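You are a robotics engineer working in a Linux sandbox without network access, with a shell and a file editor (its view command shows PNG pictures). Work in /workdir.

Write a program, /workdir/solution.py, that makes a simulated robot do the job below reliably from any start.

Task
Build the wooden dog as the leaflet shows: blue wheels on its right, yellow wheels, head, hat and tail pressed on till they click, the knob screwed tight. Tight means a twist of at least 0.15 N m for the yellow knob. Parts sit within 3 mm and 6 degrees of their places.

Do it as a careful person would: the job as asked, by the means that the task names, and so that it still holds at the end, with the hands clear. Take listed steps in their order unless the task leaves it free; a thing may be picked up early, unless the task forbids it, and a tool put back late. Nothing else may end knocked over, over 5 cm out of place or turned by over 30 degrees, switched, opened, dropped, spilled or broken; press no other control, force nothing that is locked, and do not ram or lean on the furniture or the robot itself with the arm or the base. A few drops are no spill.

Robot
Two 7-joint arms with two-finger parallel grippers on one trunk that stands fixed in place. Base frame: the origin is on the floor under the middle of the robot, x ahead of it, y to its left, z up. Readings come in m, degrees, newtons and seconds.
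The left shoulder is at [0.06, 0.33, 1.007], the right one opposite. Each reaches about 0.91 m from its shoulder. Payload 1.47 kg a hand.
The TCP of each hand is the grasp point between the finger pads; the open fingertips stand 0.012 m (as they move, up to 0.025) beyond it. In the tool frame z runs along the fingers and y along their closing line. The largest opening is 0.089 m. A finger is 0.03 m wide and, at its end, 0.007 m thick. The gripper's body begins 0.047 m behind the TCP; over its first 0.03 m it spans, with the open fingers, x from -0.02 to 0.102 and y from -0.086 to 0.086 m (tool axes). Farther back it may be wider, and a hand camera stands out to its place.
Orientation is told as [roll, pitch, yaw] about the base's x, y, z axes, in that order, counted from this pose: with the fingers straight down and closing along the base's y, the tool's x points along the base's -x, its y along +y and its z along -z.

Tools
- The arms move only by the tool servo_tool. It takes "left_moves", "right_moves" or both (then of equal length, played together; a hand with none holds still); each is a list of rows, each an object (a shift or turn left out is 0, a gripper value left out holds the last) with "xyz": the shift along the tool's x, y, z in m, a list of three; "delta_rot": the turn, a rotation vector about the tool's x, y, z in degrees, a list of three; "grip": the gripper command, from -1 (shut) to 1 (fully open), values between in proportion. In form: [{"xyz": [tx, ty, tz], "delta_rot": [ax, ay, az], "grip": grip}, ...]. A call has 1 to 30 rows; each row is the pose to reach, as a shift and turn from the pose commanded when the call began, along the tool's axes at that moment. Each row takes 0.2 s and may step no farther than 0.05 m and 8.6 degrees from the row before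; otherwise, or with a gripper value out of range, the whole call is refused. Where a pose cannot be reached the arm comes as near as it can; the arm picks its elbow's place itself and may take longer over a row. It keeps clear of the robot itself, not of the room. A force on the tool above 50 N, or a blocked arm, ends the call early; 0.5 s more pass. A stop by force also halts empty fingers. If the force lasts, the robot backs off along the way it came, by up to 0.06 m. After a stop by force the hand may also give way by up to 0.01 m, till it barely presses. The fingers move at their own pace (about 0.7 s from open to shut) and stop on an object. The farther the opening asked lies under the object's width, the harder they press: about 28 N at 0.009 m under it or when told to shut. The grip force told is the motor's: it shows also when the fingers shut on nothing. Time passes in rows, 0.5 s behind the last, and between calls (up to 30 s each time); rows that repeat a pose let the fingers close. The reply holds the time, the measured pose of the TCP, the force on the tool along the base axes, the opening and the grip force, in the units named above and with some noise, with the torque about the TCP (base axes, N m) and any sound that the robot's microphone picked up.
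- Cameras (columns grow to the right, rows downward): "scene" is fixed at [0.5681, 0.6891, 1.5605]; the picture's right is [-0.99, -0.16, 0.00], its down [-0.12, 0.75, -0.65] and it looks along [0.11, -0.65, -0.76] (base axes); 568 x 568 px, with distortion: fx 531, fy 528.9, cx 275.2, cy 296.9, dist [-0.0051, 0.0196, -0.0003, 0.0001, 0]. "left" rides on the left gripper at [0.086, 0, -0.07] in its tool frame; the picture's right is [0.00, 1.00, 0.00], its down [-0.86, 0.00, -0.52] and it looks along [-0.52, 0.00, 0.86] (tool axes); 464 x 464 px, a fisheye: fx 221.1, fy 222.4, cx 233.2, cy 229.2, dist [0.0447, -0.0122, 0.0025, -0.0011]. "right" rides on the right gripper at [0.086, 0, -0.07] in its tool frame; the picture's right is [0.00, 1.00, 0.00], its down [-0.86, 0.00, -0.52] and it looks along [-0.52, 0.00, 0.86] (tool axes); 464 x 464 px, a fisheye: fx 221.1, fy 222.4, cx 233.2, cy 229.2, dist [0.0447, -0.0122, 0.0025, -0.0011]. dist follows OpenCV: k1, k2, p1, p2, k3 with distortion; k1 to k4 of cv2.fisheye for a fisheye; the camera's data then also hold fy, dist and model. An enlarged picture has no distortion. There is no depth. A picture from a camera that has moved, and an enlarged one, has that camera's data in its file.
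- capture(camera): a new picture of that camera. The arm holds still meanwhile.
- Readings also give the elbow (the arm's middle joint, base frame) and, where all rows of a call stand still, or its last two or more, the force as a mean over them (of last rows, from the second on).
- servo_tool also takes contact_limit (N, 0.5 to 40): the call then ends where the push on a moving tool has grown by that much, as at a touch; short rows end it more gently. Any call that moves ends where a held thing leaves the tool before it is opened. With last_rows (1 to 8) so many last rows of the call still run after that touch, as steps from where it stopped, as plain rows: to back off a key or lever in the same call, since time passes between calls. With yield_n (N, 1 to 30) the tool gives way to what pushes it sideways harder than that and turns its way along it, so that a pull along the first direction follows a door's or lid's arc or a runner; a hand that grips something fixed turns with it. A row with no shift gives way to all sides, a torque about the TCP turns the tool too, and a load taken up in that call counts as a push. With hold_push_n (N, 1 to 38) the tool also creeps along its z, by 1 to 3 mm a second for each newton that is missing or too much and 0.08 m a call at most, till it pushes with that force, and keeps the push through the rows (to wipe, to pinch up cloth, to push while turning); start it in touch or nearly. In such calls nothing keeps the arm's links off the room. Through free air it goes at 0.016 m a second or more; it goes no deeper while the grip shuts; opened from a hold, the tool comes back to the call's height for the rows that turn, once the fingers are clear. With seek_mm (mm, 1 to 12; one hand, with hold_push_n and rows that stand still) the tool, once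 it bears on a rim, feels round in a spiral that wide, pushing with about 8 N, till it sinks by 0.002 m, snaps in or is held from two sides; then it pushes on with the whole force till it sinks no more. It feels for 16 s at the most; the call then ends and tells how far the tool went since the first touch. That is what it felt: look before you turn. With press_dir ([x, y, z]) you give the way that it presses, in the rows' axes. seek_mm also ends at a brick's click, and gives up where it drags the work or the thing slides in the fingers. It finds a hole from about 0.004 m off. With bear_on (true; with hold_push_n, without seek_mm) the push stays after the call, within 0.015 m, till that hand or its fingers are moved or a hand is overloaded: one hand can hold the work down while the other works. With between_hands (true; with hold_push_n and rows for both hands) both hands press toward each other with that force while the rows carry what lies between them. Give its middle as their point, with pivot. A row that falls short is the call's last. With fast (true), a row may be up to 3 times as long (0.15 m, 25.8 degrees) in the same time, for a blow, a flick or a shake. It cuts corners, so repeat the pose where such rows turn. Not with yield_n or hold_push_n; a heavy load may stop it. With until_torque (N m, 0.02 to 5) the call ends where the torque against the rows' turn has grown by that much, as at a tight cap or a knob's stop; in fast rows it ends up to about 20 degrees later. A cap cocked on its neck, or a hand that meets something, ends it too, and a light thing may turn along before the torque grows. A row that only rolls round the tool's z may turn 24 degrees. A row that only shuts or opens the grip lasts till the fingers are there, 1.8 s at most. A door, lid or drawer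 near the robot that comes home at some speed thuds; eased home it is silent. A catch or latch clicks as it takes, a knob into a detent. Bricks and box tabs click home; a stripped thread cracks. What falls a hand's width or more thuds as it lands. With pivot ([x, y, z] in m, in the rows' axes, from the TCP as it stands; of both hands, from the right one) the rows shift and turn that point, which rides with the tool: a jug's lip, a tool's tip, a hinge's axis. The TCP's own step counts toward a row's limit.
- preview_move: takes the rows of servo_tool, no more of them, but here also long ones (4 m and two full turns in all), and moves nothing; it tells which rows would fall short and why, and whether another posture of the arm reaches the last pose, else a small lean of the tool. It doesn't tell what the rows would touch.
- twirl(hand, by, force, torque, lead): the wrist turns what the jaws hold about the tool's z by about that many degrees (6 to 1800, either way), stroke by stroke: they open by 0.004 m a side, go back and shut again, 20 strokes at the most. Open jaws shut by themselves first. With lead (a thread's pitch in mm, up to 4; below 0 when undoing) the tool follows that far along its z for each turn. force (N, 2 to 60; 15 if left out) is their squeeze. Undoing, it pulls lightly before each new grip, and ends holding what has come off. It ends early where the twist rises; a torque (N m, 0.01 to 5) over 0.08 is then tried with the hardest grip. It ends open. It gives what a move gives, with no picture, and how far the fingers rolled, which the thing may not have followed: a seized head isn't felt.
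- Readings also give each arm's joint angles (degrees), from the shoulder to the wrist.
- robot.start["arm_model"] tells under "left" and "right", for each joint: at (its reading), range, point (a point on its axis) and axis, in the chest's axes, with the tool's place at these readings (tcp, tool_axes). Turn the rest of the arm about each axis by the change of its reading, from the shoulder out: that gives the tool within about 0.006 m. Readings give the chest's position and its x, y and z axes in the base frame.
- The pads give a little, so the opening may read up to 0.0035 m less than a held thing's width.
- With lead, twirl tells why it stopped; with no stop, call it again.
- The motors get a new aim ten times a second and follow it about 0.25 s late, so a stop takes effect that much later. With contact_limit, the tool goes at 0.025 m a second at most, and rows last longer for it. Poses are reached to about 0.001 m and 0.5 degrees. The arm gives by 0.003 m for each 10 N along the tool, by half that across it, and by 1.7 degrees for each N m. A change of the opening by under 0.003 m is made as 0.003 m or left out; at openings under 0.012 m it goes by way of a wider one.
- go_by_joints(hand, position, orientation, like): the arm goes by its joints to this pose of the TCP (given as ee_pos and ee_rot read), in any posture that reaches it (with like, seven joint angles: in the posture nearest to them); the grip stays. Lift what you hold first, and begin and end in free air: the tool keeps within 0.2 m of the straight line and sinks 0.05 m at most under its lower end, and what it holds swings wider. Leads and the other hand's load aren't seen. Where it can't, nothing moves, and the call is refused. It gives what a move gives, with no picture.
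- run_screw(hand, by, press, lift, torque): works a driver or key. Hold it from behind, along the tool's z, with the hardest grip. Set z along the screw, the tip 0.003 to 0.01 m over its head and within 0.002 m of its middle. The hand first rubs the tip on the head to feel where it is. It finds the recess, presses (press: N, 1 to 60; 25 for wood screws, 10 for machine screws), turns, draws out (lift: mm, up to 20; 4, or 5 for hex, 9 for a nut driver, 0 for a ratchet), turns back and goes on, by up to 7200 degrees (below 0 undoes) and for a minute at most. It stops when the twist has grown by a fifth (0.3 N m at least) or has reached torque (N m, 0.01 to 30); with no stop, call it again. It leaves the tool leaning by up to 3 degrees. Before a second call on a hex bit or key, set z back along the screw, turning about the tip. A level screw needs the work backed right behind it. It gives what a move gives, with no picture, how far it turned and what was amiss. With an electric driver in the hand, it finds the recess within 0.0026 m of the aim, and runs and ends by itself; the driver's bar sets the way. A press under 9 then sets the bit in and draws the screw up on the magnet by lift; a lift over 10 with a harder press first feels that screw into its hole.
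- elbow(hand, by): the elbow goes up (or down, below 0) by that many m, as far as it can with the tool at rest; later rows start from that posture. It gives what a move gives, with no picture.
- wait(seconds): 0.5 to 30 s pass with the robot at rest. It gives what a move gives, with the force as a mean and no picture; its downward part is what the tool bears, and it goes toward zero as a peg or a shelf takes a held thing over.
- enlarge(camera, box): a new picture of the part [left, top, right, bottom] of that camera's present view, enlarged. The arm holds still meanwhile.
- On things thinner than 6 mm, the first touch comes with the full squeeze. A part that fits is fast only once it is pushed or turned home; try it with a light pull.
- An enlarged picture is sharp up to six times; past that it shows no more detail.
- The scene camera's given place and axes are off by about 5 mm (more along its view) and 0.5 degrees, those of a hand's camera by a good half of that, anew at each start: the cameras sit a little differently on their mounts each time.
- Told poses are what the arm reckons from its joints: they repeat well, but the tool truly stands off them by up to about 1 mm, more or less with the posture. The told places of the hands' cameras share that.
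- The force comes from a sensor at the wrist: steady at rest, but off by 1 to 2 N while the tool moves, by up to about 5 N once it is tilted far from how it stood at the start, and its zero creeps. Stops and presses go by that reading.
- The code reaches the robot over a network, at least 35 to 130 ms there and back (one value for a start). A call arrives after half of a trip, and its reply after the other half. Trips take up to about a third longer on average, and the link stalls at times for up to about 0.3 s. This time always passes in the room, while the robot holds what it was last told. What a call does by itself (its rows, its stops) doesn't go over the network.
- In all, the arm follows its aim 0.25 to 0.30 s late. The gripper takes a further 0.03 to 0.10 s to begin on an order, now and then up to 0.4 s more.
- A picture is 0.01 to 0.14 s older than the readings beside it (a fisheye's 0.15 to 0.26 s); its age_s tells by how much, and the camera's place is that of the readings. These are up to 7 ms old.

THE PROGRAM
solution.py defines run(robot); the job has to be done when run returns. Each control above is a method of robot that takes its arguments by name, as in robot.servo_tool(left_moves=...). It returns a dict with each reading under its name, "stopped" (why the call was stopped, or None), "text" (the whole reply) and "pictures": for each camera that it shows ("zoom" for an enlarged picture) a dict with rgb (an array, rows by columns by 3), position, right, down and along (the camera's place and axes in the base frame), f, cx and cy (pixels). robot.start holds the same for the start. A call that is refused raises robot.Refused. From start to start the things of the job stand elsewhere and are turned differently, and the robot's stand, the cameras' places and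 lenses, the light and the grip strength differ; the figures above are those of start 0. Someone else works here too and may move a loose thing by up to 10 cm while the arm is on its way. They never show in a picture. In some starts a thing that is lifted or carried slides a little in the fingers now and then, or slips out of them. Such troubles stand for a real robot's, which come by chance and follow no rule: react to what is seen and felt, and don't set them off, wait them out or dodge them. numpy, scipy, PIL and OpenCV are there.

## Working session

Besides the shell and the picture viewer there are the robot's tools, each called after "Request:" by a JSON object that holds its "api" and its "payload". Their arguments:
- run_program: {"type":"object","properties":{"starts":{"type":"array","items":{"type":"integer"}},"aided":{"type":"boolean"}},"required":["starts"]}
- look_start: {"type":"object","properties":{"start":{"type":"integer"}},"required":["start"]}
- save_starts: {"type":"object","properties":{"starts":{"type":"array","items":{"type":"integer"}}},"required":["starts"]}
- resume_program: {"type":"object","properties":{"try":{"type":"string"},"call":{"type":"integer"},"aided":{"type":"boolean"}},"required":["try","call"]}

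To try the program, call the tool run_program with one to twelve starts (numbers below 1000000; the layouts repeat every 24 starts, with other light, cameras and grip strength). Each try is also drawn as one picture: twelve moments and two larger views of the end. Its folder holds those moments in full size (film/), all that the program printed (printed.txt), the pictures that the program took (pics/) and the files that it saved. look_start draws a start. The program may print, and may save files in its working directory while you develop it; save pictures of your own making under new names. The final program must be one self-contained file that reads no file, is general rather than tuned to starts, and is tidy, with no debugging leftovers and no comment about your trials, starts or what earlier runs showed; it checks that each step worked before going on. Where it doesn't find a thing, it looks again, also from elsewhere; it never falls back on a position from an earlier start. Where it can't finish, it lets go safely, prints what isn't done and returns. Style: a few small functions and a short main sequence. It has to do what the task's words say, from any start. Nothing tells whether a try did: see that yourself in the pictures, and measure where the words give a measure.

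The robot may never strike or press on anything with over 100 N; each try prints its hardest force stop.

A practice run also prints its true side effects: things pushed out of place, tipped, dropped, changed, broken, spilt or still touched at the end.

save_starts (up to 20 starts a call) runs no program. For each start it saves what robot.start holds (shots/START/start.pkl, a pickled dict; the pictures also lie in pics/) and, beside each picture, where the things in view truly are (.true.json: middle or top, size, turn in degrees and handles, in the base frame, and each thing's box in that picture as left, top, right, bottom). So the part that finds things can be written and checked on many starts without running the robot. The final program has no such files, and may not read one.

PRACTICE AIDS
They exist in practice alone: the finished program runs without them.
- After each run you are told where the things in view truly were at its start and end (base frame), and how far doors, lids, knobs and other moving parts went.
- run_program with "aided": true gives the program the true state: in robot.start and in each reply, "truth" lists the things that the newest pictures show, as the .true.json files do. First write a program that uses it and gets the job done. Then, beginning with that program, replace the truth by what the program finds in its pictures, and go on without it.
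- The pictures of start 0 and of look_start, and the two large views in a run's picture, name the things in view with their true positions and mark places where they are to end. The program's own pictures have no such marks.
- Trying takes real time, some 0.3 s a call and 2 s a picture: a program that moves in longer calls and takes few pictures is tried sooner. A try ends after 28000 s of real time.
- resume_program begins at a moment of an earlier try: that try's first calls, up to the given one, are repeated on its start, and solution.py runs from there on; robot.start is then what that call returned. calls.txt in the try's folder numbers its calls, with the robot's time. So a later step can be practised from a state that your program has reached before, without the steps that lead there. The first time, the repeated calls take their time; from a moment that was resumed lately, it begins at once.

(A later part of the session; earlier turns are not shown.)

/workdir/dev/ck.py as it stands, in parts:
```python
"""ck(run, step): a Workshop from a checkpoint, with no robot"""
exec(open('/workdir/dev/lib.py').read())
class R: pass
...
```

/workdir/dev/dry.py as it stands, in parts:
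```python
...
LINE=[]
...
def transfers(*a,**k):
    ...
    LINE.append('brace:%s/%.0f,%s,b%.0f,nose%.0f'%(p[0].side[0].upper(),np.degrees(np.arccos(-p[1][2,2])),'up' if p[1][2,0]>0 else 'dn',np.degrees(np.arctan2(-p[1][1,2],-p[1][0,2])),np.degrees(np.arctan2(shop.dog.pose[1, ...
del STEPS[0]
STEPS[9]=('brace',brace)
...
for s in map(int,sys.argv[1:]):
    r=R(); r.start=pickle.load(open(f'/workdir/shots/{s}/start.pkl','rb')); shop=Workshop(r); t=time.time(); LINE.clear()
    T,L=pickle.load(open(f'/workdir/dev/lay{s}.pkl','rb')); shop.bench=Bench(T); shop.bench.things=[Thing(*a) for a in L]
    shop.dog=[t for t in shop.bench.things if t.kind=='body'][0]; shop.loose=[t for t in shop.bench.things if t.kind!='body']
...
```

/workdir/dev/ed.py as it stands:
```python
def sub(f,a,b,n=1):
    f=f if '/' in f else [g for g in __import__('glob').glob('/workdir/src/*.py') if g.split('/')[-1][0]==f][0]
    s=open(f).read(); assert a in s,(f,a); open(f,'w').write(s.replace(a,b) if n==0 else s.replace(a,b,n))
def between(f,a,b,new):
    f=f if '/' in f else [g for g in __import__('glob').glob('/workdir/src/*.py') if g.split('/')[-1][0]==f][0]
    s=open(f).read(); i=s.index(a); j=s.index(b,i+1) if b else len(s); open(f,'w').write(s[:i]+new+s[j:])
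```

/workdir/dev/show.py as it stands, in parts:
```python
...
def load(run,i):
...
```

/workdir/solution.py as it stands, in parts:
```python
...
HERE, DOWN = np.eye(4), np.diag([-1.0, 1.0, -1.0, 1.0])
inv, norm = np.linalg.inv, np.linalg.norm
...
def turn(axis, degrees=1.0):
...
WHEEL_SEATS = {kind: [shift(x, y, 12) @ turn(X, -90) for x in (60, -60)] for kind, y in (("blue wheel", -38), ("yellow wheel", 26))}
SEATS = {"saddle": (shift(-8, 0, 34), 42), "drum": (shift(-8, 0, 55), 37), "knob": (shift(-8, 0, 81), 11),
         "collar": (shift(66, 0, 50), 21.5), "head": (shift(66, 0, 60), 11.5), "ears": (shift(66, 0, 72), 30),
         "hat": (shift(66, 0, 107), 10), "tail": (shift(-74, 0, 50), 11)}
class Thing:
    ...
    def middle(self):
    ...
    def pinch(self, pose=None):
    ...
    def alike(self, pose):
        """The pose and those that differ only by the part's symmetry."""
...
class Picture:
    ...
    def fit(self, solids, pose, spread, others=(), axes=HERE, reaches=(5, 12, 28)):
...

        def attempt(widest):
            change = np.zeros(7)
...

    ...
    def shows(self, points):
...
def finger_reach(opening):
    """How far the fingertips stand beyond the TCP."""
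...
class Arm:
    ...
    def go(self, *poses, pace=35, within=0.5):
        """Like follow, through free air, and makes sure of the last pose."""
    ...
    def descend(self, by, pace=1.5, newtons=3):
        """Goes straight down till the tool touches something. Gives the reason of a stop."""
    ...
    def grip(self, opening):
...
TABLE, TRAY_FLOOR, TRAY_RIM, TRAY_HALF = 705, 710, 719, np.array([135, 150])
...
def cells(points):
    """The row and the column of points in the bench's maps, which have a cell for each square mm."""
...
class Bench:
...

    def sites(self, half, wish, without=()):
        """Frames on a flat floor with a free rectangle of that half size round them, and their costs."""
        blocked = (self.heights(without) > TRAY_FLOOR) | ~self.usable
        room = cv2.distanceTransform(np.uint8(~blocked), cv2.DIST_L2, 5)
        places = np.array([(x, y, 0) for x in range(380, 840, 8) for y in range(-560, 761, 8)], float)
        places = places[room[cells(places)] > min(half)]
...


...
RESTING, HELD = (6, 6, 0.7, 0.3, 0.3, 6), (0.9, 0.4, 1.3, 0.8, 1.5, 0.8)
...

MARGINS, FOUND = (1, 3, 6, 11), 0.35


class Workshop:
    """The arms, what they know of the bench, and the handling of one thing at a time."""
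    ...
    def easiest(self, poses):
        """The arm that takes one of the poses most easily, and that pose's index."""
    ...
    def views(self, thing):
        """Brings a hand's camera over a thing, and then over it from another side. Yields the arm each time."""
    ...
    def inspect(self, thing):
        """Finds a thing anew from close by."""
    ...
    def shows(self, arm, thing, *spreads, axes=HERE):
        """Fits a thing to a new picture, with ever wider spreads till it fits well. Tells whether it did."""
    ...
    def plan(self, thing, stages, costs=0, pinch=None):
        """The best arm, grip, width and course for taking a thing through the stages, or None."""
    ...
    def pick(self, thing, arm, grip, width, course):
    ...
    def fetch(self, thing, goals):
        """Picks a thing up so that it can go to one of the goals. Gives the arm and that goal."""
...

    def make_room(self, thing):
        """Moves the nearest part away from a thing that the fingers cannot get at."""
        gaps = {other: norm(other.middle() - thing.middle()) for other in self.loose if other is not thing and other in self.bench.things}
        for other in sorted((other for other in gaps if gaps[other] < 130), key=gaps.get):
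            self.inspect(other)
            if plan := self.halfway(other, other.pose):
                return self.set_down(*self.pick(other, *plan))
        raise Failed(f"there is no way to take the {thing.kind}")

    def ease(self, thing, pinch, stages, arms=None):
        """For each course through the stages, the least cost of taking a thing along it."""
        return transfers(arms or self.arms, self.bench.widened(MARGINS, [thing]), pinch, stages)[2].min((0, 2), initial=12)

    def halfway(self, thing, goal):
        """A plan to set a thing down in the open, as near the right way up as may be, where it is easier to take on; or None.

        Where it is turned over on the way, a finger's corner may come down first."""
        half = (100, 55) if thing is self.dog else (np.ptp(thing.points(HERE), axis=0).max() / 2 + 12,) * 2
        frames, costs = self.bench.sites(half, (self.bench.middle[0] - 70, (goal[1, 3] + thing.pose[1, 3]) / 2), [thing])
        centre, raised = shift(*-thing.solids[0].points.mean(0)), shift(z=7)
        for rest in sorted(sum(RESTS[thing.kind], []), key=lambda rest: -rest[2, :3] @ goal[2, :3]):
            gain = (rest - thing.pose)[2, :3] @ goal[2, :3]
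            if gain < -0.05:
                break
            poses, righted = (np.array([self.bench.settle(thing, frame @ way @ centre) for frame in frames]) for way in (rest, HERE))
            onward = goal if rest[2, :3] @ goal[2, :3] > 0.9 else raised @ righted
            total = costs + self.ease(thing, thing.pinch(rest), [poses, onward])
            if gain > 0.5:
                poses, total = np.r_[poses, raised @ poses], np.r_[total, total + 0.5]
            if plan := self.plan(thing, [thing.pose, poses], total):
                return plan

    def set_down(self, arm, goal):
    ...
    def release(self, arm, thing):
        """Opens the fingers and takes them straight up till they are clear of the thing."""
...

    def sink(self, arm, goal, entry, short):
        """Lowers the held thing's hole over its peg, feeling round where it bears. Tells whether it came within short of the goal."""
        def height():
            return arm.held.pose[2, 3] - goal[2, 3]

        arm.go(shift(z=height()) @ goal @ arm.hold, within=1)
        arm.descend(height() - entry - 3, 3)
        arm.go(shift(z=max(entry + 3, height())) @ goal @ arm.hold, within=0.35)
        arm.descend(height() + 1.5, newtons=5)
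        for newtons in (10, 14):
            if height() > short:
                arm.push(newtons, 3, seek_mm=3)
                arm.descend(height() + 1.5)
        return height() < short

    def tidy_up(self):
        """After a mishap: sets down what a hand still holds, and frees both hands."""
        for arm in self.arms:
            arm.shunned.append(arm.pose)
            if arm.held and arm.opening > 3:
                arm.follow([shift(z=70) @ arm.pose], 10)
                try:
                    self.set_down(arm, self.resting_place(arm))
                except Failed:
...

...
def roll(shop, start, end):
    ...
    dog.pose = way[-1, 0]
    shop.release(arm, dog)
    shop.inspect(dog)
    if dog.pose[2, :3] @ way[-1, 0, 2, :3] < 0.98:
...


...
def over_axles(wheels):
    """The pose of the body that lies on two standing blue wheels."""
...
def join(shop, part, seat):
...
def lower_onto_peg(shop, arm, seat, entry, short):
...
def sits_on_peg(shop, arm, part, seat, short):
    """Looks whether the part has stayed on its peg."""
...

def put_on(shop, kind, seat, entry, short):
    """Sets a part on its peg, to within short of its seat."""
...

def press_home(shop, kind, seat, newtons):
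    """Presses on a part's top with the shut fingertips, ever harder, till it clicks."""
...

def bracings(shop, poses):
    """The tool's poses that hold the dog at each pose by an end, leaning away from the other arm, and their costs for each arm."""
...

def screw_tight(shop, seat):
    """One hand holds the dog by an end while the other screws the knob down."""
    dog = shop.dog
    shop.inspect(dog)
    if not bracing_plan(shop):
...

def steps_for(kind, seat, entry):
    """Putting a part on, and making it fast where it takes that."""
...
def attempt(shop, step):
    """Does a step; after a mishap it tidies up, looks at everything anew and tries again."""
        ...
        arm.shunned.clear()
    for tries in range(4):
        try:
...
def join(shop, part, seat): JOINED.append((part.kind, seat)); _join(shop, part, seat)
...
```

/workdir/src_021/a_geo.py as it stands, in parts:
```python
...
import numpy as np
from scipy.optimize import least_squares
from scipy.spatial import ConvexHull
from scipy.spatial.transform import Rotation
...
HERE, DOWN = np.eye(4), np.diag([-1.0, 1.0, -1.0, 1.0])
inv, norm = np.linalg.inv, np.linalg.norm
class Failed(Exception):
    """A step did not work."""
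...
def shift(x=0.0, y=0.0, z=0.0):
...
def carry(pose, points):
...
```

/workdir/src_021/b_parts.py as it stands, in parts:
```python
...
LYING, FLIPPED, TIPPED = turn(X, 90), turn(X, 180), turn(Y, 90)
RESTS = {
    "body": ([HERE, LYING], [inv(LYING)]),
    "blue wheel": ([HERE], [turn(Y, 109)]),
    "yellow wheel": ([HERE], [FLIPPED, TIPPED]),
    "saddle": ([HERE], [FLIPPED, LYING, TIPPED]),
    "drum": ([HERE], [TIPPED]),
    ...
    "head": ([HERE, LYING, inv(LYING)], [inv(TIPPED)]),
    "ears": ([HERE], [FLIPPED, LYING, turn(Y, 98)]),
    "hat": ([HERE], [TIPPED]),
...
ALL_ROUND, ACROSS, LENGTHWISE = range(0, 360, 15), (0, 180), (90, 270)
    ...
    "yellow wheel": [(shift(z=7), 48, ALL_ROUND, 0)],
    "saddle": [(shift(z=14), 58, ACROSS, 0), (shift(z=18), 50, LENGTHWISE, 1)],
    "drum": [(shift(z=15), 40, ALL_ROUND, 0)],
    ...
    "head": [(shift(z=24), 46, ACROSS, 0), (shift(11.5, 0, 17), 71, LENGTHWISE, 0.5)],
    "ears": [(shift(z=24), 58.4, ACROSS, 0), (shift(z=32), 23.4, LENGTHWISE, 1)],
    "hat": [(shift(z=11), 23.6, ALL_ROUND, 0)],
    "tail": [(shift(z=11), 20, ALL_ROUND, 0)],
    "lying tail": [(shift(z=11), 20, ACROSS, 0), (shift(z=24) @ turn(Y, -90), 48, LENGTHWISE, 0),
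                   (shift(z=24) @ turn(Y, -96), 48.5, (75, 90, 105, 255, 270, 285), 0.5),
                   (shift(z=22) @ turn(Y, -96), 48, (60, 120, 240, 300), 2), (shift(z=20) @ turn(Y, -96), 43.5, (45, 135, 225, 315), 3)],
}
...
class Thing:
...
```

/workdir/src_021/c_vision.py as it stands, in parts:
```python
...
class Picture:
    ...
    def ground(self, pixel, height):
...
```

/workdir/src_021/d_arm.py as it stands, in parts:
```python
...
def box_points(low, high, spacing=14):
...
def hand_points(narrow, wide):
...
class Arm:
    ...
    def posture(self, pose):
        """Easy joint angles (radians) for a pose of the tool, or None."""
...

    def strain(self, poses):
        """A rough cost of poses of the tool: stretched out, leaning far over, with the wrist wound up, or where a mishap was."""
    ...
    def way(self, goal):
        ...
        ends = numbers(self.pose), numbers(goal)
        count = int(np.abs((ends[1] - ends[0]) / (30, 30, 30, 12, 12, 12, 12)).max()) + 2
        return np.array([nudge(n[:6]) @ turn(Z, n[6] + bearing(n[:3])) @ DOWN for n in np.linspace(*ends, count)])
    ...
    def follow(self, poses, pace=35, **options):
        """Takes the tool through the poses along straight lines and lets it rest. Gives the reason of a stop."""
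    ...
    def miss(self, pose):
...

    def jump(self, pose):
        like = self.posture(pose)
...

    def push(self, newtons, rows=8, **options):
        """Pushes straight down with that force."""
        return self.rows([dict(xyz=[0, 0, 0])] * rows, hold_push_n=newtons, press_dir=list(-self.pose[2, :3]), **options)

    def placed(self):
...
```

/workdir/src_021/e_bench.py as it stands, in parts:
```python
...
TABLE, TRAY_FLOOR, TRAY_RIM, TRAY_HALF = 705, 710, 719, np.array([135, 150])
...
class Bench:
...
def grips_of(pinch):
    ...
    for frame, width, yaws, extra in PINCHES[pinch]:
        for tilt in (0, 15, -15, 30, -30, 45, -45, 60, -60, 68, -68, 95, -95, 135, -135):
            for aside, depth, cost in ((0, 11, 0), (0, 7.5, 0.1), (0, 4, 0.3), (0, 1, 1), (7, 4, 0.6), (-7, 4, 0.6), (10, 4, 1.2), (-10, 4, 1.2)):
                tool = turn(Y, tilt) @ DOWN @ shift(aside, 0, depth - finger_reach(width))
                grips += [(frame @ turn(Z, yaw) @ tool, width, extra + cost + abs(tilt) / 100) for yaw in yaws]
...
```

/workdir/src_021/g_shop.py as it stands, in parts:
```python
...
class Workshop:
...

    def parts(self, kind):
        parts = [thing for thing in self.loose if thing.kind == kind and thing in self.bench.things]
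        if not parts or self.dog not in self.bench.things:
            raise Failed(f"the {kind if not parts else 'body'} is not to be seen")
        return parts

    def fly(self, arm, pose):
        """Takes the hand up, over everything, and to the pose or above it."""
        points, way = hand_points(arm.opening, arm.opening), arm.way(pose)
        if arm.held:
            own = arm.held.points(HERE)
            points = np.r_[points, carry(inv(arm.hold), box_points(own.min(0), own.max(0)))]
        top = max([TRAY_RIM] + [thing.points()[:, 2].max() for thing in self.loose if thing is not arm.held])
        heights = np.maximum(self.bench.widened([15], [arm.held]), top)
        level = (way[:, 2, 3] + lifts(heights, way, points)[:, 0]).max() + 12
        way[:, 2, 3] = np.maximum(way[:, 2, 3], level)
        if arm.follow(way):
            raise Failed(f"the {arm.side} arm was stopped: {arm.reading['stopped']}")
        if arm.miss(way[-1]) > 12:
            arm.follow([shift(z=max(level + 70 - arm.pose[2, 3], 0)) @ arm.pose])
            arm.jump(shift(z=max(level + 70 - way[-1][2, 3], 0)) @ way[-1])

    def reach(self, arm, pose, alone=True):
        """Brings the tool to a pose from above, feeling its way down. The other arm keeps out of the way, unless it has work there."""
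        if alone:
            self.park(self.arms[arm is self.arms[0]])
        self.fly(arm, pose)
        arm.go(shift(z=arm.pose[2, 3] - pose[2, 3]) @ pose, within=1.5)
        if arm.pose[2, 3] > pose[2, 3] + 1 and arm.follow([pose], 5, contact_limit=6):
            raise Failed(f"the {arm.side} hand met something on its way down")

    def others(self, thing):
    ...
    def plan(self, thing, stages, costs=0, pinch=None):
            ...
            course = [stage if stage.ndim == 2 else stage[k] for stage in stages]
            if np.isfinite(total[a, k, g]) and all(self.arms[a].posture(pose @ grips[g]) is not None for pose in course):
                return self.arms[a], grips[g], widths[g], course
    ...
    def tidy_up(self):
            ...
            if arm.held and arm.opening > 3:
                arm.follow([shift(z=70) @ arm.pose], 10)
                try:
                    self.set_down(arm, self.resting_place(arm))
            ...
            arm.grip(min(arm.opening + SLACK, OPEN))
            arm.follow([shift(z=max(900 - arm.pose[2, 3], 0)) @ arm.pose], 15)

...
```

```bash
cd /workdir; python - <<'E'
import json
for s in range(24):
    seen={}
    for c in ('scene','left','right'):
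        for t in json.load(open(f'shots/{s}/pics/000_{c}.true.json'))['things']: seen[t['name']]=t
    print(s,[(n[:12],t.get('tilt'),[round(1000*v) for v in t['centre'][:2]]) for n,t in seen.items() if any(k in n for k in('body','head','tail')) and 'tilt' in t])
E
nproc
```

```text
0 [('wooden dog b', 0, [699, -6]), ('wooden dog h', 90, [588, -248]), ('wooden dog t', 96, [707, 404])]
1 [('wooden dog b', 0, [650, -69]), ('wooden dog h', 90, [552, -333]), ('wooden dog t', 96, [708, 324])]
2 [('wooden dog b', 0, [663, 139]), ('wooden dog h', 90, [696, -4]), ('wooden dog t', 96, [676, 447])]
3 [('wooden dog b', 0, [668, -7]), ('wooden dog h', 0, [527, -256]), ('wooden dog t', 0, [655, 325])]
4 [('wooden dog b', 0, [715, 91]), ('wooden dog h', 90, [588, -107]), ('wooden dog t', 95, [625, 569])]
5 [('wooden dog b', 0, [765, 97]), ('wooden dog h', 90, [656, -158]), ('wooden dog t', 95, [742, 461])]
6 [('wooden dog b', 0, [634, 95]), ('wooden dog h', 90, [617, -88]), ('wooden dog t', 0, [697, 430])]
7 [('wooden dog b', 0, [758, 14]), ('wooden dog h', 90, [644, -184]), ('wooden dog t', 96, [735, 475])]
8 [('wooden dog b', 0, [650, -16]), ('wooden dog h', 90, [559, -173]), ('wooden dog t', 96, [697, 483])]
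9 [('wooden dog b', 0, [723, -127]), ('wooden dog h', 90, [614, -307]), ('wooden dog t', 96, [753, 276])]
10 [('wooden dog b', 0, [634, 69]), ('wooden dog h', 90, [610, -162]), ('wooden dog t', 96, [691, 464])]
11 [('wooden dog b', 0, [688, 22]), ('wooden dog h', 90, [603, -137]), ('wooden dog t', 96, [665, 434])]
12 [('wooden dog b', 0, [751, -69]), ('wooden dog h', 90, [642, -212]), ('wooden dog t', 96, [727, 353])]
13 [('wooden dog b', 0, [635, 93]), ('wooden dog h', 90, [510, -91]), ('wooden dog t', 0, [655, 475])]
14 [('wooden dog b', 0, [767, -74]), ('wooden dog h', 90, [637, -59]), ('wooden dog t', 96, [741, 362])]
15 [('wooden dog b', 0, [667, 77]), ('wooden dog h', 90, [601, -179]), ('wooden dog t', 95, [711, 457])]
16 [('wooden dog b', 0, [687, -88]), ('wooden dog h', 90, [602, -195]), ('wooden dog t', 96, [769, 242])]
17 [('wooden dog b', 0, [704, 34]), ('wooden dog h', 90, [561, -201]), ('wooden dog t', 0, [705, 375])]
18 [('wooden dog b', 0, [711, -102]), ('wooden dog h', 90, [580, -338]), ('wooden dog t', 96, [709, 287])]
19 [('wooden dog b', 0, [702, 14]), ('wooden dog h', 90, [671, -193]), ('wooden dog t', 96, [739, 435])]
20 [('wooden dog b', 0, [712, 25]), ('wooden dog h', 90, [588, -130]), ('wooden dog t', 95, [649, 518])]
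21 [('wooden dog b', 0, [718, 53]), ('wooden dog h', 90, [594, -136]), ('wooden dog t', 96, [668, 428])]
22 [('wooden dog b', 0, [705, -57]), ('wooden dog h', 0, [577, -306]), ('wooden dog t', 95, [696, 365])]
23 [('wooden dog b', 0, [719, 107]), ('wooden dog h', 90, [617, -71]), ('wooden dog t', 96, [698, 447])]
2
```

```bash
cd /workdir; cat > /tmp/e1.py <<'E'
import sys; sys.path.insert(0,'/workdir/dev')
from ed import *
sub('a','from scipy.optimize import least_squares\n','from scipy.ndimage import maximum_filter1d\nfrom scipy.optimize import least_squares\n')
# ---- arm
sub('d','''    def strain(self, poses):''','''    def wound_up(self):
        """Tells whether the wrist has flipped over where it need not have."""
        easy = self.posture(self.pose)
        return easy is not None and abs(self["joint angles"][4]) > max(105, abs(np.degrees(easy[4])) + 45)

    def strain(self, poses):''')
sub('d','(30, 30, 30, 12, 12, 12, 12)','(24, 24, 24, 6, 6, 6, 6)')
sub('d','''    def jump(self, pose):''','''    def rise(self, height):
        self.follow([shift(z=max(height - self.pose[2, 3], 0)) @ self.pose], 15)

    def jump(self, pose):''')
sub('d','''    def push(self, newtons, rows=8, **options):
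        """Pushes straight down with that force."""
        return self.rows([dict(xyz=[0, 0, 0])] * rows, hold_push_n=newtons, press_dir=list(-self.pose[2, :3]), **options)
''','''    def push(self, newtons, rows, slide=np.zeros(3), **options):
        """Pushes straight down with that force, while the tool slides on by so much each row."""
        rows = [dict(xyz=list(i * slide @ self.pose[:3, :3] / 1000)) for i in range(rows)]
        return self.rows(rows, hold_push_n=newtons, press_dir=list(-self.pose[2, :3]), **options)
''')
# ---- shop
between('g','    def parts(self, kind):','    def reach(','''    def parts(self, kind):
        parts = [thing for thing in self.loose if thing.kind == kind]
        for thing in [self.dog] + parts:
            if thing not in self.bench.things:
                raise Failed(f"the {thing.kind} is not to be seen")
        return parts

    def route(self, arm, pose):
        """The way up, over everything, and to the pose or above it. What the hand holds is carried low."""
        points, way, heights = hand_points(arm.opening, arm.opening), arm.way(pose), self.bench.widened([16], [arm.held])
        if arm.held:
            own = arm.held.points(HERE)
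            points = np.r_[points, carry(inv(arm.hold), box_points(own.min(0), own.max(0)))]
        else:
            heights = np.maximum(heights, max([TRAY_RIM] + [thing.points()[:, 2].max() for thing in self.loose]))
        levels = maximum_filter1d(way[:, 2, 3] + lifts(np.maximum(heights, TRAY_RIM), way, points)[:, 0] + 12, 3)
        arch = np.minimum(np.maximum.accumulate(levels), np.maximum.accumulate(levels[::-1])[::-1])
        way[:, 2, 3] = np.maximum(way[:, 2, 3], arch)
        return way

    def fly(self, arm, pose):
        """Takes the hand along the route. An arm that gets stuck or wound up goes by its joints, by way of its outlook."""
        way = self.route(arm, pose)
        if arm.follow(way) or (arm.miss(way[-1]) > 3 and arm.follow(way[-1:])):
            raise Failed(f"the {arm.side} arm was stopped: {arm.reading['stopped']}")
        if arm.miss(way[-1]) > 12 or (arm.wound_up() and not arm.held):
            arm.rise(960)
            arm.jump(self.outlook(arm))
            arm.jump(shift(z=max(min(way[:, 2, 3].max() + 70, 980) - way[-1, 2, 3], 0)) @ way[-1])

''')
sub('g','''all(self.arms[a].posture(pose @ grips[g]) is not None for pose in course):''','''all(self.arms[a].posture(shift(z=z) @ pose @ grips[g]) is not None
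                                                   for pose in course for z in (0, 50)):''')
sub('g','''            arm.follow([shift(z=max(900 - arm.pose[2, 3], 0)) @ arm.pose], 15)''','''            arm.rise(900)''')
sub('g','''                arm.follow([shift(z=70) @ arm.pose], 10)
''','''                arm.rise(arm.pose[2, 3] + 70)
''')
E
python /tmp/e1.py; grep -n "def push" -A4 src/d_arm.py
```

```text
183:    def push(self, newtons, rows, slide=np.zeros(3), **options):
184-        """Pushes straight down with that force, while the tool slides on by so much each row."""
185-        rows = [dict(xyz=list(i * slide @ self.pose[:3, :3] / 1000)) for i in range(rows)]
186-        return self.rows(rows, hold_push_n=newtons, press_dir=list(-self.pose[2, :3]), **options)
187-
```

```bash
cd /workdir; cat > /tmp/e2.py <<'E'
import sys; sys.path.insert(0,'/workdir/dev')
from ed import *
between('g','    def fly(self, arm, pose):','    def reach(','''    def fly(self, arm, pose, again=True):
        """Takes the hand along the route. An arm that gets stuck or wound up starts again from an easy posture at its outlook."""
        way = self.route(arm, pose)
        if arm.follow(way) or (arm.miss(way[-1]) > 3 and arm.follow(way[-1:])):
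            raise Failed(f"the {arm.side} arm was stopped: {arm.reading['stopped']}")
        if again and (arm.miss(way[-1]) > 12 or (arm.wound_up() and not arm.held)):
            arm.rise(960)
            arm.jump(self.outlook(arm))
            self.fly(arm, pose, again=False)
        elif arm.miss(way[-1]) > 12:
            raise Failed(f"the {arm.side} arm fell short")

''')
between('g','    def sink(','    def tidy_up(','''    def sink(self, arm, goal, entry, short):
        """Lowers the held thing's hole over its peg; where it bears, it is lifted and tried beside that place.

        Tells whether it came within short of the goal."""
        def height():
            return arm.held.pose[2, 3] - goal[2, 3]

        arm.go(shift(z=height()) @ goal @ arm.hold, within=1)
        arm.descend(height() - entry - 3, 3)
        level = max(entry + 3, height())
        for beside in BESIDE:
            arm.go(shift(z=level - height()) @ arm.pose, shift(*beside, level) @ goal @ arm.hold, within=0.35)
            arm.descend(height() + 1.5, newtons=5)
            while short < height() < level - 1.5:
                level = height()
                arm.push(FIRM, 3, seek_mm=SEEK)
                arm.descend(height() + 1.5)
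            if height() <= short:
                return True
            level = max(level, height()) + 3
        return False

''')
sub('g','MARGINS, FOUND = (1, 3, 6, 11), 0.35\n','''MARGINS, FOUND = (1, 3, 6, 11), 0.35
FIRM, SEEK = 10, 1
BESIDE = [(0, 0)] + [carry(turn(Z, yaw), radius * X)[:2] for radius, first in ((2, 0), (3.4, 30)) for yaw in range(first, 360, 60)]
''')
between('g','    def make_room(','    def ease(','''    def make_room(self, thing):
        """Moves the nearest part away from a thing that the fingers cannot get at; by a tray's rim, the thing itself."""
        gaps = {other: norm(other.middle() - thing.middle()) for other in self.loose if other is not thing and other in self.bench.things}
        if self.bench.room(self.bench.things)[cells(thing.points())].min() > 14:
            for other in sorted((other for other in gaps if gaps[other] < 130), key=gaps.get):
                self.inspect(other)
                if plan := self.halfway(other, other.pose):
                    return self.set_down(*self.pick(other, *plan))
        self.drag(thing)

    def drag(self, thing):
        """Slides a thing towards the open with the shut fingertips on its top."""
        room, points = np.sqrt(self.bench.room([thing])), thing.points()
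        way = max((turn(Z, yaw) for yaw in range(0, 360, 15)), key=lambda way: room[cells(points + 15 * way[:3, 0])].sum())
        top = shift(*thing.middle()[:2], thing.solids[0].points.dot(thing.pose[2, :3]).max() + thing.pose[2, 3]) @ way @ shift(-8)
        arm = self.touch([top, top @ turn(Z, 180)])
        arm.push(4, 14, 3 * way[:3, 0])
        thing.pose = shift(*25 * way[:3, 0]) @ thing.pose
        arm.rise(arm.pose[2, 3] + 30)

    def touch(self, tops):
        """Sets the shut fingertips down on one of these frames. Gives the arm."""
        poses = np.array(tops) @ DOWN @ shift(z=-finger_reach(0) - 12)
        arm, i = self.easiest(poses)
        arm.grip(0)
        self.reach(arm, poses[i])
        if not arm.descend(17):
            raise Failed(f"the {arm.side} hand found nothing to press on")
        return arm

''')
sub('e','''    def sites(self, half, wish, without=()):
        """Frames on a flat floor with a free rectangle of that half size round them, and their costs."""
        blocked = (self.heights(without) > TRAY_FLOOR) | ~self.usable
        room = cv2.distanceTransform(np.uint8(~blocked), cv2.DIST_L2, 5)
''','''    def room(self, without):
        """How far each cell is from anything that stands up from the floor."""
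        return cv2.distanceTransform(np.uint8(self.heights(without) <= TRAY_FLOOR), cv2.DIST_L2, 5)

    def sites(self, half, wish, without=()):
        """Frames on a flat floor with a free rectangle of that half size round them, and their costs."""
        room = np.minimum(self.room(without), cv2.distanceTransform(np.uint8(self.usable), cv2.DIST_L2, 5))
''')
# ---- build
sub('h','''            shop.release(arm, dog)
            for wheel, seat''','''            dog.pose = over_axles(wheels)
            shop.release(arm, dog)
            for wheel, seat''')
between('h','def put_on(','def bracings(','''def press_home(shop, part):
    """Presses on a part's top with the shut fingertips, ever harder, till it clicks."""
    top = shift(*carry(part.pose, part.points(HERE)[:, 2].max() * Z))
    arm = shop.touch([top @ turn(Z, yaw) for yaw in range(0, 360, 15)])
    for newtons in range(8, PRESSES[part.kind] + 1, 4):
        if not arm.clicked:
            arm.push(newtons, 4)
    arm.rise(arm.pose[2, 3] + 30)
    shop.shows(arm, shop.dog, RESTING)
    if not arm.clicked:
        raise Failed(f"the {part.kind} has not clicked")


def make_sure(shop, arm, part, seat, short):
    """Sees that a part has stayed on its peg, and presses it home if it has yet to click. Failing that, takes hold of it again."""
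    try:
        if not any(sits_on_peg(shop, arm, part, seat, short) for arm in chain([arm], shop.views(part))):
            raise Failed(f"the {part.kind} does not sit right")
        if part.kind in PRESSES and not arm.clicked:
            press_home(shop, part)
    except Failed:
        part.pose = shop.dog.pose @ seat @ shift(z=short - 1)
        if not any(arm.clicked for arm in shop.arms):
            if plan := shop.plan(part, [part.pose]):
                shop.pick(part, *plan)
            raise


def put_on(shop, kind, seat, entry):
    """Sets a part on its peg, and presses it home where it takes that."""
    dog, part = shop.dog, min(shop.parts(kind), key=lambda part: shop.ease(part, part.pinch(), [part.pose])[0])
    arm, goal = shop.fetch(part, part.alike(dog.pose @ seat))
    seat, short = inv(dog.pose) @ goal, SHORT.get(kind, 3.5)
    for each in shop.arms:
        each.clicked = False
    lower_onto_peg(shop, arm, seat, entry, short)
    shop.release(arm, part)
    make_sure(shop, arm, part, seat, short)
    join(shop, part, seat)


''')
between('h','def steps_for(','def attempt(','''def putting_on(kind, seat, entry):
    return f"putting the {kind} on", partial(put_on, kind=kind, seat=seat, entry=entry)


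STROKE, TIGHT = 135, 0.25
PRESSES, SHORT = {"yellow wheel": 36, "head": 32, "hat": 24, "tail": 24}, {"yellow wheel": 6, "head": 5.5, "hat": 5.5, "tail": 5.5, "knob": 9.2}
STEPS = [("finding the parts", Workshop.prepare), ("mounting the blue wheels", mount_blue_wheels),
         *(putting_on("yellow wheel", seat, 10) for seat in WHEEL_SEATS["yellow wheel"]),
         ("standing the dog up", move_to_middle), *(putting_on(kind, *SEATS[kind]) for kind in ("saddle", "drum", "knob")),
         ("screwing the knob tight", screw_tight), *(putting_on(kind, *SEATS[kind]) for kind in ("collar", "head", "ears", "hat", "tail"))]


''')
sub('h','''def screw_tight(shop, seat):
    """One hand holds the dog by an end while the other screws the knob down."""
    dog = shop.dog
''','''def screw_tight(shop):
    """One hand holds the dog by an end while the other screws the knob down."""
    dog, seat = shop.dog, SEATS["knob"][0]
''')
sub('h','for tries in range(4):','for tries in range(5):')
E
python /tmp/e2.py; python dev/mk.py; python -c "import ast;ast.parse(open('solution.py').read())"
```

```text
(no output)
```

```bash
cd /workdir; cat > /tmp/e3.py <<'E'
import sys; sys.path.insert(0,'/workdir/dev')
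from ed import *
between('g','        level = max(entry + 3, height())','    def tidy_up(','''        for beside in BESIDE:
            level, bore = max(entry + 3, height()) if not any(beside) else height() + 3, np.inf
            beside = np.multiply(beside, 1 if level > entry else 0.5)
            arm.go(shift(z=level - height()) @ arm.pose, shift(*beside, level) @ goal @ arm.hold, within=0.35)
            arm.descend(height() + 1.5, newtons=5)
            while short < height() < bore - 1.5:
                bore = height()
                arm.push(FIRM, 3, seek_mm=SEEK)
                arm.descend(height() + 1.5)
            if height() <= short:
                return True
        return False

''')
sub('b','''(shift(z=24) @ turn(Y, -90), 48, LENGTHWISE, 0),
                   (shift(z=24) @ turn(Y, -96), 48.5, (75, 90, 105, 255, 270, 285), 0.5),
                   (shift(z=22) @ turn(Y, -96), 48, (60, 120, 240, 300), 2), (shift(z=20) @ turn(Y, -96), 43.5, (45, 135, 225, 315), 3)],''',
'''(shift(2, 0, 24) @ turn(Y, -96), 48.5, (75, 90, 105, 255, 270, 285), 0.5)],''')
sub('e','''        for tilt in (0, 15, -15, 30, -30, 45, -45, 60, -60, 68, -68, 95, -95, 135, -135):
            for aside, depth, cost in ((0, 11, 0), (0, 7.5, 0.1), (0, 4, 0.3), (0, 1, 1), (7, 4, 0.6), (-7, 4, 0.6), (10, 4, 1.2), (-10, 4, 1.2)):
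''','''        for tilt in {sign * tilt for sign in (1, -1) for tilt in (0, 15, 30, 45, 60, 68, 95, 120, 135, 155)}:
            for aside, depth, cost in ((0, 11, 0), (0, 7.5, 0.1), (0, 4, 0.3), (7, 4, 0.6), (-7, 4, 0.6), (10, 4, 1.2), (-10, 4, 1.2)):
''')
E
python /tmp/e3.py; cat > dev/dry2.py <<'E'
"""dry2.py LAYOUT : every kind x rest, fallen at random places: how fetch goes"""
src=open('/workdir/dev/dry.py').read().split("del STEPS[0]")[0]
exec(src)
Arm.descend=nop; Arm.rise=nop
def touch(self,tops): LINE.append('DRAG'); return self.arms[0]
Workshop.touch=touch
class R: pass
import os
s=int(sys.argv[1]); rng=np.random.default_rng(s); kinds=[k.replace('_',' ') for k in sys.argv[2:]] or [k for k in RESTS if k!='body']
for kind in kinds:
  for ri,rest in enumerate(sum(RESTS[kind],[])):
    for wall in (0,1):
        if ri==0 and not wall: continue
        r=R(); r.start=pickle.load(open(f'/workdir/shots/{s}/start.pkl','rb')); shop=Workshop(r); t=time.time(); LINE.clear()
        T,L=pickle.load(open(f'/workdir/dev/lay{s}.pkl','rb')); shop.bench=B=Bench(T); B.things=[Thing(*a) for a in L]
        shop.dog=[t for t in B.things if t.kind=='body'][0]
        order=['blue wheel','yellow wheel',*SEATS]
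        B.things=[t for t in B.things if t.kind=='body' or order.index(t.kind)>=order.index(kind)]; shop.loose=[t for t in B.things if t.kind!='body']
        th=[t for t in shop.loose if t.kind==kind][0]; room=B.room([th]); walls=B.room(B.things); c=shift(*-th.solids[0].points.mean(0))
        for _ in range(20000):
            p=B.settle(th,shift(*th.middle()[:2]+rng.normal(0,50,2))@turn(Z,rng.uniform(0,360))@rest@c); P=th.points(p); m=covered(P) if room[cells(P)].min()>0.5 else None
            if m is not None and room[m].min()>0.5 and B.ground[m].min()==TRAY_FLOOR and (walls[m].min()<2.5 if wall else room[m].min()>10): break
        th.pose=p
        if kind in SEATS: goal=shop.dog.pose@shift(z=12)@SEATS[kind][0]
        else: goal=shift(600,450,780 if kind=='yellow wheel' else 790)
        try: shop.fetch(th,th.alike(goal))
        except Failed as e: LINE.append(f'!!! {e}')
        print(kind,ri,'wall' if wall else 'open',p[:2,3].round(),' '.join(l.split(':')[-1] for l in LINE),'%.0fs'%(time.time()-t),flush=True)
E
(timeout 570 python dev/dry2.py 3 > /tmp/d3.txt 2>&1 &); timeout 570 python dev/dry2.py 5 > /tmp/d5.txt 2>&1; cat /tmp/d3.txt; echo; cat /tmp/d5.txt
```

```text
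blue wheel 0 wall [492. 178.] L0.3 1s
blue wheel 1 open [626. 203.] L1.7 L3.1/41,68 L0.3 22s
blue wheel 1 wall [716. 126.] L3.8/44,68 L0.3 7s
yellow wheel 0 wall [531. 122.] L0.8 1s
yellow wheel 1 open [580. 135.] DRAG L0.5 L0.5 L0.5 L0.5 !!! the yellow wheel cannot be brought to its place 152s
yellow wheel 1 wall [493. 159.] DRAG L0.5 L0.5 L0.5 L0.5 !!! the yellow wheel cannot be brought to its place 135s
yellow wheel 2 open [554. 165.] L2.7/26,68 L0.5 8s
yellow wheel 2 wall [663. 104.] L2.7/26,68 L0.5 7s
saddle 0 wall [ 492. -391.] R0.9 0s
saddle 1 open [ 533. -408.] R0.2 R0.2 R0.2 R0.2 R0.2 !!! the saddle cannot be brought to its place 73s
saddle 1 wall [ 500. -360.] DRAG R0.2 R0.2 R0.2 R0.2 !!! the saddle cannot be brought to its place 65s
saddle 2 open [ 513. -326.] R2.5/60,30 R0.7 3s
saddle 2 wall [ 470. -347.] R3.5/30,60 R0.8 3s
saddle 3 open [ 523. -369.] R1.9/30,60 R0.7 3s
saddle 3 wall [ 484. -322.] R2.0/30,60 R0.7 3s
drum 0 wall [ 521. -466.] R0.8 0s
drum 1 open [ 576. -366.] R1.6/45,45 R0.5 7s
drum 1 wall [ 578. -468.] R1.9/61,30 R0.5 7s
knob 0 wall [ 707. -372.] R1.2/30,30 0s
knob 1 open [ 656. -393.] R1.9/60,30 R0.7 7s
knob 1 wall [ 596. -465.] R1.5 R2.0/30,60 R0.7 23s
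collar 0 wall [532. 116.] L1.1 L0.5 L0.5 L0.5 L0.5 !!! the collar cannot be brought to its place 27s

blue wheel 0 wall [657. 218.] L0.4 5s
blue wheel 1 open [608.  28.] L1.6 L3.4/44,68 L0.3 47s
blue wheel 1 wall [635. 210.] L1.7 L3.8/44,68 L0.4 18s
yellow wheel 0 wall [591. 431.] L0.8 1s
yellow wheel 1 open [606. 368.] L0.8 L0.7 L0.7 L0.7 L0.7 !!! the yellow wheel cannot be brought to its place 101s
yellow wheel 1 wall [592. 366.] DRAG L0.8 L0.7 L0.7 L0.7 !!! the yellow wheel cannot be brought to its place 90s
yellow wheel 2 open [729. 374.] L1.6 L1.9/60,30 L0.6 18s
yellow wheel 2 wall [591. 327.] L2.8/26,68 L0.6 7s
saddle 0 wall [ 726. -349.] R4.2/45,45 0s
saddle 1 open [ 690. -320.] R0.3 R1.1 R0.3 R0.3 R0.3 !!! the saddle cannot be brought to its place 59s
saddle 1 wall [ 706. -358.] DRAG R1.1 R0.3 R0.3 R0.3 !!! the saddle cannot be brought to its place 49s
saddle 2 open [ 708. -313.] R2.4/45,45 L1.3 2s
saddle 2 wall [ 692. -355.] R2.7/30,30 L2.6/45,45 L1.2 7s
saddle 3 open [ 725. -208.] R1.8/30,30 L2.3/30,60 L1.2 6s
saddle 3 wall [ 785. -323.] DRAG R2.6 R1.6/45,45 L1.3 10s
drum 0 wall [ 581. -293.] R1.9/45,45 1s
drum 1 open [ 599. -307.] R2.7/45,45 L1.0/30,30 6s
drum 1 wall [ 566. -251.] R2.6/30,60 L1.0 6s
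knob 0 wall [ 805. -256.] R2.8/45,45 0s
knob 1 open [ 721. -309.] R1.6 R1.9/30,60 L1.1 17s
knob 1 wall [ 796. -340.] R2.4 R1.9/30,60 L1.1 17s
collar 0 wall [619. 462.] L1.4 0s
collar 1 open [612. 393.] L1.8/60,30 L1.0 5s
collar 1 wall [593. 464.] L1.7 L2.0/60,30 L1.0 17s
head 0 wall [ 662. -146.] L1.0/30,30 0s
head 1 open [ 685. -164.] R2.0 R2.5/45,45 L0.6 7s
head 1 wall [ 770. -113.] R2.7/60,30 L0.6 3s
head 2 open [ 702. -182.] R2.3 R2.3/60,30 L0.9 8s
head 2 wall [ 661. -145.] R2.7/30,60 L0.9 3s
head 3 open [ 622. -168.] R1.6/60,30 L0.5 3s
head 3 wall [ 655. -119.] R1.6 R1.5/45,45 L0.5 9s
ears 0 wall [ 677. -126.] L1.2/30,30 0s
ears 1 open [ 654. -163.] R2.5/25,25 L2.5/25,25 L2.4/25,25 L2.4/25,25 L2.4/25,25 !!! the ears cannot be brought to its place 26s
ears 1 wall [ 600. -131.] DRAG R2.6/45,37 R2.6/30,68 L0.6 12s
ears 2 open [ 633. -220.] R3.4/22,68 L0.6 2s
ears 2 wall [ 575. -168.] L2.5/45,45 L0.6 3s
```

```bash
cd /workdir; cat > /tmp/e4.py <<'E'
import sys; sys.path.insert(0,'/workdir/dev')
from ed import *
sub('b','''    "saddle": [(shift(z=14), 58, ACROSS, 0), (shift(z=18), 50, LENGTHWISE, 1)],''','''    "lying yellow wheel": [(shift(z=7), 48, ALL_ROUND, 0), (shift(z=4.5), 48, ALL_ROUND, 1)],
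    "saddle": [(shift(z=14), 58, ACROSS, 0), (shift(z=18), 50, LENGTHWISE, 1), (shift(z=6), 58, ACROSS, 2)],''')
sub('b','''(shift(z=32), 23.4, LENGTHWISE, 1)],''','''(shift(z=32), 23.4, LENGTHWISE, 1), (shift(z=14), 58.4, ACROSS, 2)],''')
E
python /tmp/e4.py; tail -8 /tmp/d5.txt; (timeout 400 python dev/dry2.py 3 collar head ears hat tail > /tmp/d3.txt 2>&1 &); timeout 400 python dev/dry2.py 5 yellow_wheel saddle ears hat tail > /tmp/d5.txt 2>&1; cat /tmp/d3.txt; echo; cat /tmp/d5.txt
```

```text
head 2 wall [ 661. -145.] R2.7/30,60 L0.9 3s
head 3 open [ 622. -168.] R1.6/60,30 L0.5 3s
head 3 wall [ 655. -119.] R1.6 R1.5/45,45 L0.5 9s
ears 0 wall [ 677. -126.] L1.2/30,30 0s
ears 1 open [ 654. -163.] R2.5/25,25 L2.5/25,25 L2.4/25,25 L2.4/25,25 L2.4/25,25 !!! the ears cannot be brought to its place 26s
ears 1 wall [ 600. -131.] DRAG R2.6/45,37 R2.6/30,68 L0.6 12s
ears 2 open [ 633. -220.] R3.4/22,68 L0.6 2s
ears 2 wall [ 575. -168.] L2.5/45,45 L0.6 3s
collar 0 wall [497. 117.] DRAG L0.7 L0.5 L0.5 L0.5 !!! the collar cannot be brought to its place 28s
collar 1 open [569. 128.] L1.8/60,30 L0.6 L0.5 L0.5 L0.5 !!! the collar cannot be brought to its place 29s
collar 1 wall [537. 115.] L1.3 L1.8/60,30 L0.5 L0.5 L0.5 !!! the collar cannot be brought to its place 48s
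head 0 wall [ 489. -385.] R1.2 0s
head 1 open [ 606. -267.] R2.0/60,30 R0.7/30,30 4s
head 1 wall [ 529. -254.] R2.3/30,60 R0.8/30,30 4s
head 2 open [ 530. -249.] R2.6/30,60 L1.1/30,30 4s
head 2 wall [ 541. -208.] R2.7/30,60 L1.1/30,30 6s
head 3 open [ 609. -309.] R2.2/45,45 R1.0/30,30 5s
head 3 wall [ 475. -293.] R2.3/30,60 R1.0/30,30 5s
ears 0 wall [ 525. -231.] R1.0/30,30 2s
ears 1 open [ 603. -283.] R5.0/25,57 R2.4/30,68 R0.7/30,30 13s
ears 1 wall [ 490. -251.] R4.9/25,57 R2.4/30,68 R0.7/30,30 12s
ears 2 open [ 612. -276.] R2.8/30,60 R0.8/30,30 4s
ears 2 wall [ 532. -225.] R3.4/22,68 R0.7/30,30 7s
ears 3 open [ 524. -254.] R2.2/38,60 R0.7/30,30 4s
ears 3 wall [ 543. -245.] R3.8/22,22 R2.5/30,68 R0.7/30,30 12s
hat 0 wall [ 710. -254.] R1.5/30,30 0s
hat 1 open [ 654. -257.] R1.9/60,30 L0.9 5s
hat 1 wall [ 701. -336.] DRAG R1.9 L1.9/60,30 L0.9 33s
tail 0 wall [634. 374.] L2.3/30,30 0s
tail 1 open [587. 274.] L1.0 L2.9/66,30 R0.5 18s
tail 1 wall [678. 327.] L2.0 L2.9/66,30 R0.5 16s

yellow wheel 0 wall [597. 458.] DRAG L0.8 5s
yellow wheel 1 open [620. 316.] L5.3/25,65 L1.9/60,30 L0.6 23s
yellow wheel 1 wall [591. 454.] DRAG L5.1/25,65 L2.0/45,45 L0.6 44s
yellow wheel 2 open [639. 387.] L2.5/26,68 L0.6 6s
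yellow wheel 2 wall [572. 386.] L3.0/30,60 L0.6 6s
saddle 0 wall [ 603. -354.] R3.8/45,45 0s
saddle 1 open [ 718. -297.] R4.0/25,25 L4.0/25,25 L3.9/25,25 L3.9/25,25 L3.9/25,25 !!! the saddle cannot be brought to its place 48s
saddle 1 wall [ 655. -353.] DRAG R0.3 R4.7/45,45 R1.6/30,60 L1.3 31s
saddle 2 open [ 684. -338.] R2.3/45,45 L1.3 3s
saddle 2 wall [ 706. -354.] R2.4/45,45 L1.3 3s
saddle 3 open [ 759. -339.] R2.1/60,30 L1.3 3s
saddle 3 wall [ 813. -340.] R3.5/30,30 R1.6/45,45 L1.3 8s
ears 0 wall [ 610. -123.] L1.4 1s
ears 1 open [ 612. -149.] R5.2/25,57 R2.6/30,68 L0.6 9s
ears 1 wall [ 672. -120.] L3.7/45,37 L2.5/30,68 L0.5 9s
ears 2 open [ 725. -154.] R2.4/45,45 L0.5 3s
ears 2 wall [ 594. -111.] R3.7/22,68 L0.6 3s
ears 3 open [ 649. -160.] R1.6 R2.6/30,68 L0.6 9s
ears 3 wall [ 637. -119.] R2.8/38,60 L0.6 3s
hat 0 wall [ 807. -237.] R1.9/30,30 0s
hat 1 open [ 795. -339.] DRAG R3.6 R2.2/60,30 L0.8 25s
hat 1 wall [ 813. -230.] R3.0/60,30 L0.8 4s
tail 0 wall [731. 471.] L2.7/45,45 0s
tail 1 open [796. 442.] L1.9/36,36 L3.3/66,30 L1.9/45,45 13s
tail 1 wall [767. 480.] DRAG L2.3 L3.2/66,30 L1.9/45,45 21s
```

```bash
cd /workdir; python - <<'E'
import sys; sys.path.insert(0,'/workdir/dev')
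from ed import *
sub('b','"yellow wheel": ([HERE], [FLIPPED, TIPPED]),','"yellow wheel": ([HERE], [FLIPPED, TIPPED, inv(TIPPED)]),')
sub('b','[FLIPPED, LYING, TIPPED]),','[FLIPPED, LYING, TIPPED, inv(TIPPED)]),')
sub('b','turn(Y, 98)]),','turn(Y, 98), turn(Y, -98)]),')
E
python - <<'E'
import sys,pickle
sys.argv=['x']
exec(open('/workdir/dev/dry.py').read().split("del STEPS[0]")[0])
class R: pass
s=3
r=R(); r.start=pickle.load(open(f'/workdir/shots/{s}/start.pkl','rb')); shop=Workshop(r)
T,L=pickle.load(open(f'/workdir/dev/lay{s}.pkl','rb')); shop.bench=B=Bench(T); B.things=[Thing(*a) for a in L]
for t in B.things: print(t.kind,t.pose[:3,3],t.pose[:3,2])
dog=[t for t in B.things if t.kind=='body'][0]; th=[t for t in B.things if t.kind=='collar'][0]
goal=dog.pose@shift(z=12)@SEATS['collar'][0]
g,w,c=transfers(shop.arms,B.widened(MARGINS,[th]),'collar',[goal]); print(len(g),c.min((1,2)) if len(g) else None, goal[:3,3])
E
```

```text
body [669.77  -7.74 704.83] [ 0. -0.  1.]
head [ 532.41 -266.42  709.85] [-0. -0.  1.]
saddle [ 444.42 -329.24  704.94] [-0.  0.  1.]
blue wheel [632.96 126.88 709.91] [-0.  0.  1.]
blue wheel [479.73 459.57 704.95] [-0.  0.  1.]
yellow wheel [537.02 148.1  709.94] [0. 0. 1.]
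yellow wheel [513.6  259.63 709.92] [0. 0. 1.]
drum [ 592.63 -435.39  710.06] [-0.  0.  1.]
ears [ 524.75 -106.23  704.94] [ 0. -0.  1.]
collar [465.41  18.39 704.95] [-0.  0.  1.]
knob [ 653.24 -415.98  710.  ] [-0. -0.  1.]
hat [ 651.04 -325.84  709.97] [-0. -0.  1.]
tail [655.98 328.01 709.94] [-0. -0.  1.]
101 [1.02 1.08] [720.49  34.36 766.92]
```

```bash
cd /workdir; python - <<'E'
import sys,pickle
sys.argv=['x']
exec(open('/workdir/dev/dry.py').read().split("del STEPS[0]")[0])
class R: pass
s=3
r=R(); r.start=pickle.load(open(f'/workdir/shots/{s}/start.pkl','rb')); shop=Workshop(r)
T,L=pickle.load(open(f'/workdir/dev/lay{s}.pkl','rb')); shop.bench=B=Bench(T); B.things=[Thing(*a) for a in L]
dog=[t for t in B.things if t.kind=='body'][0]; th=[t for t in B.things if t.kind=='collar'][0]
goal=dog.pose@shift(z=12)@SEATS['collar'][0]
for st in ([goal],[th.pose],[th.pose,th.alike(goal)]):
    g,w,c=transfers(shop.arms,B.widened(MARGINS,[th]),'collar',st); print(len(g),c.min((1,2)) if len(g) else None)
    print({(round(np.degrees(np.arccos(-x[2,2]))),round(x[2,3],1)) for x in g})
E
```

```text
101 [1.02 1.08]
{(15, np.float64(27.2)), (60, np.float64(22.1)), (60, np.float64(16.0)), (45, np.float64(25.2)), (30, np.float64(18.4)), (68, np.float64(20.0)), (15, np.float64(23.6)), (45, np.float64(27.3)), (60, np.float64(24.7)), (68, np.float64(13.5)), (30, np.float64(23.4)), (68, np.float64(22.8)), (30, np.float64(20.4)), (15, np.float64(22.8)), (30, np.float64(26.9)), (15, np.float64(22.0)), (15, np.float64(28.0)), (15, np.float64(25.4)), (45, np.float64(17.7)), (45, np.float64(20.2)), (30, np.float64(19.9)), (30, np.float64(28.4))}
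120 [0.4  0.41]
{(0, np.float64(26.1))}
0 None
set()
```

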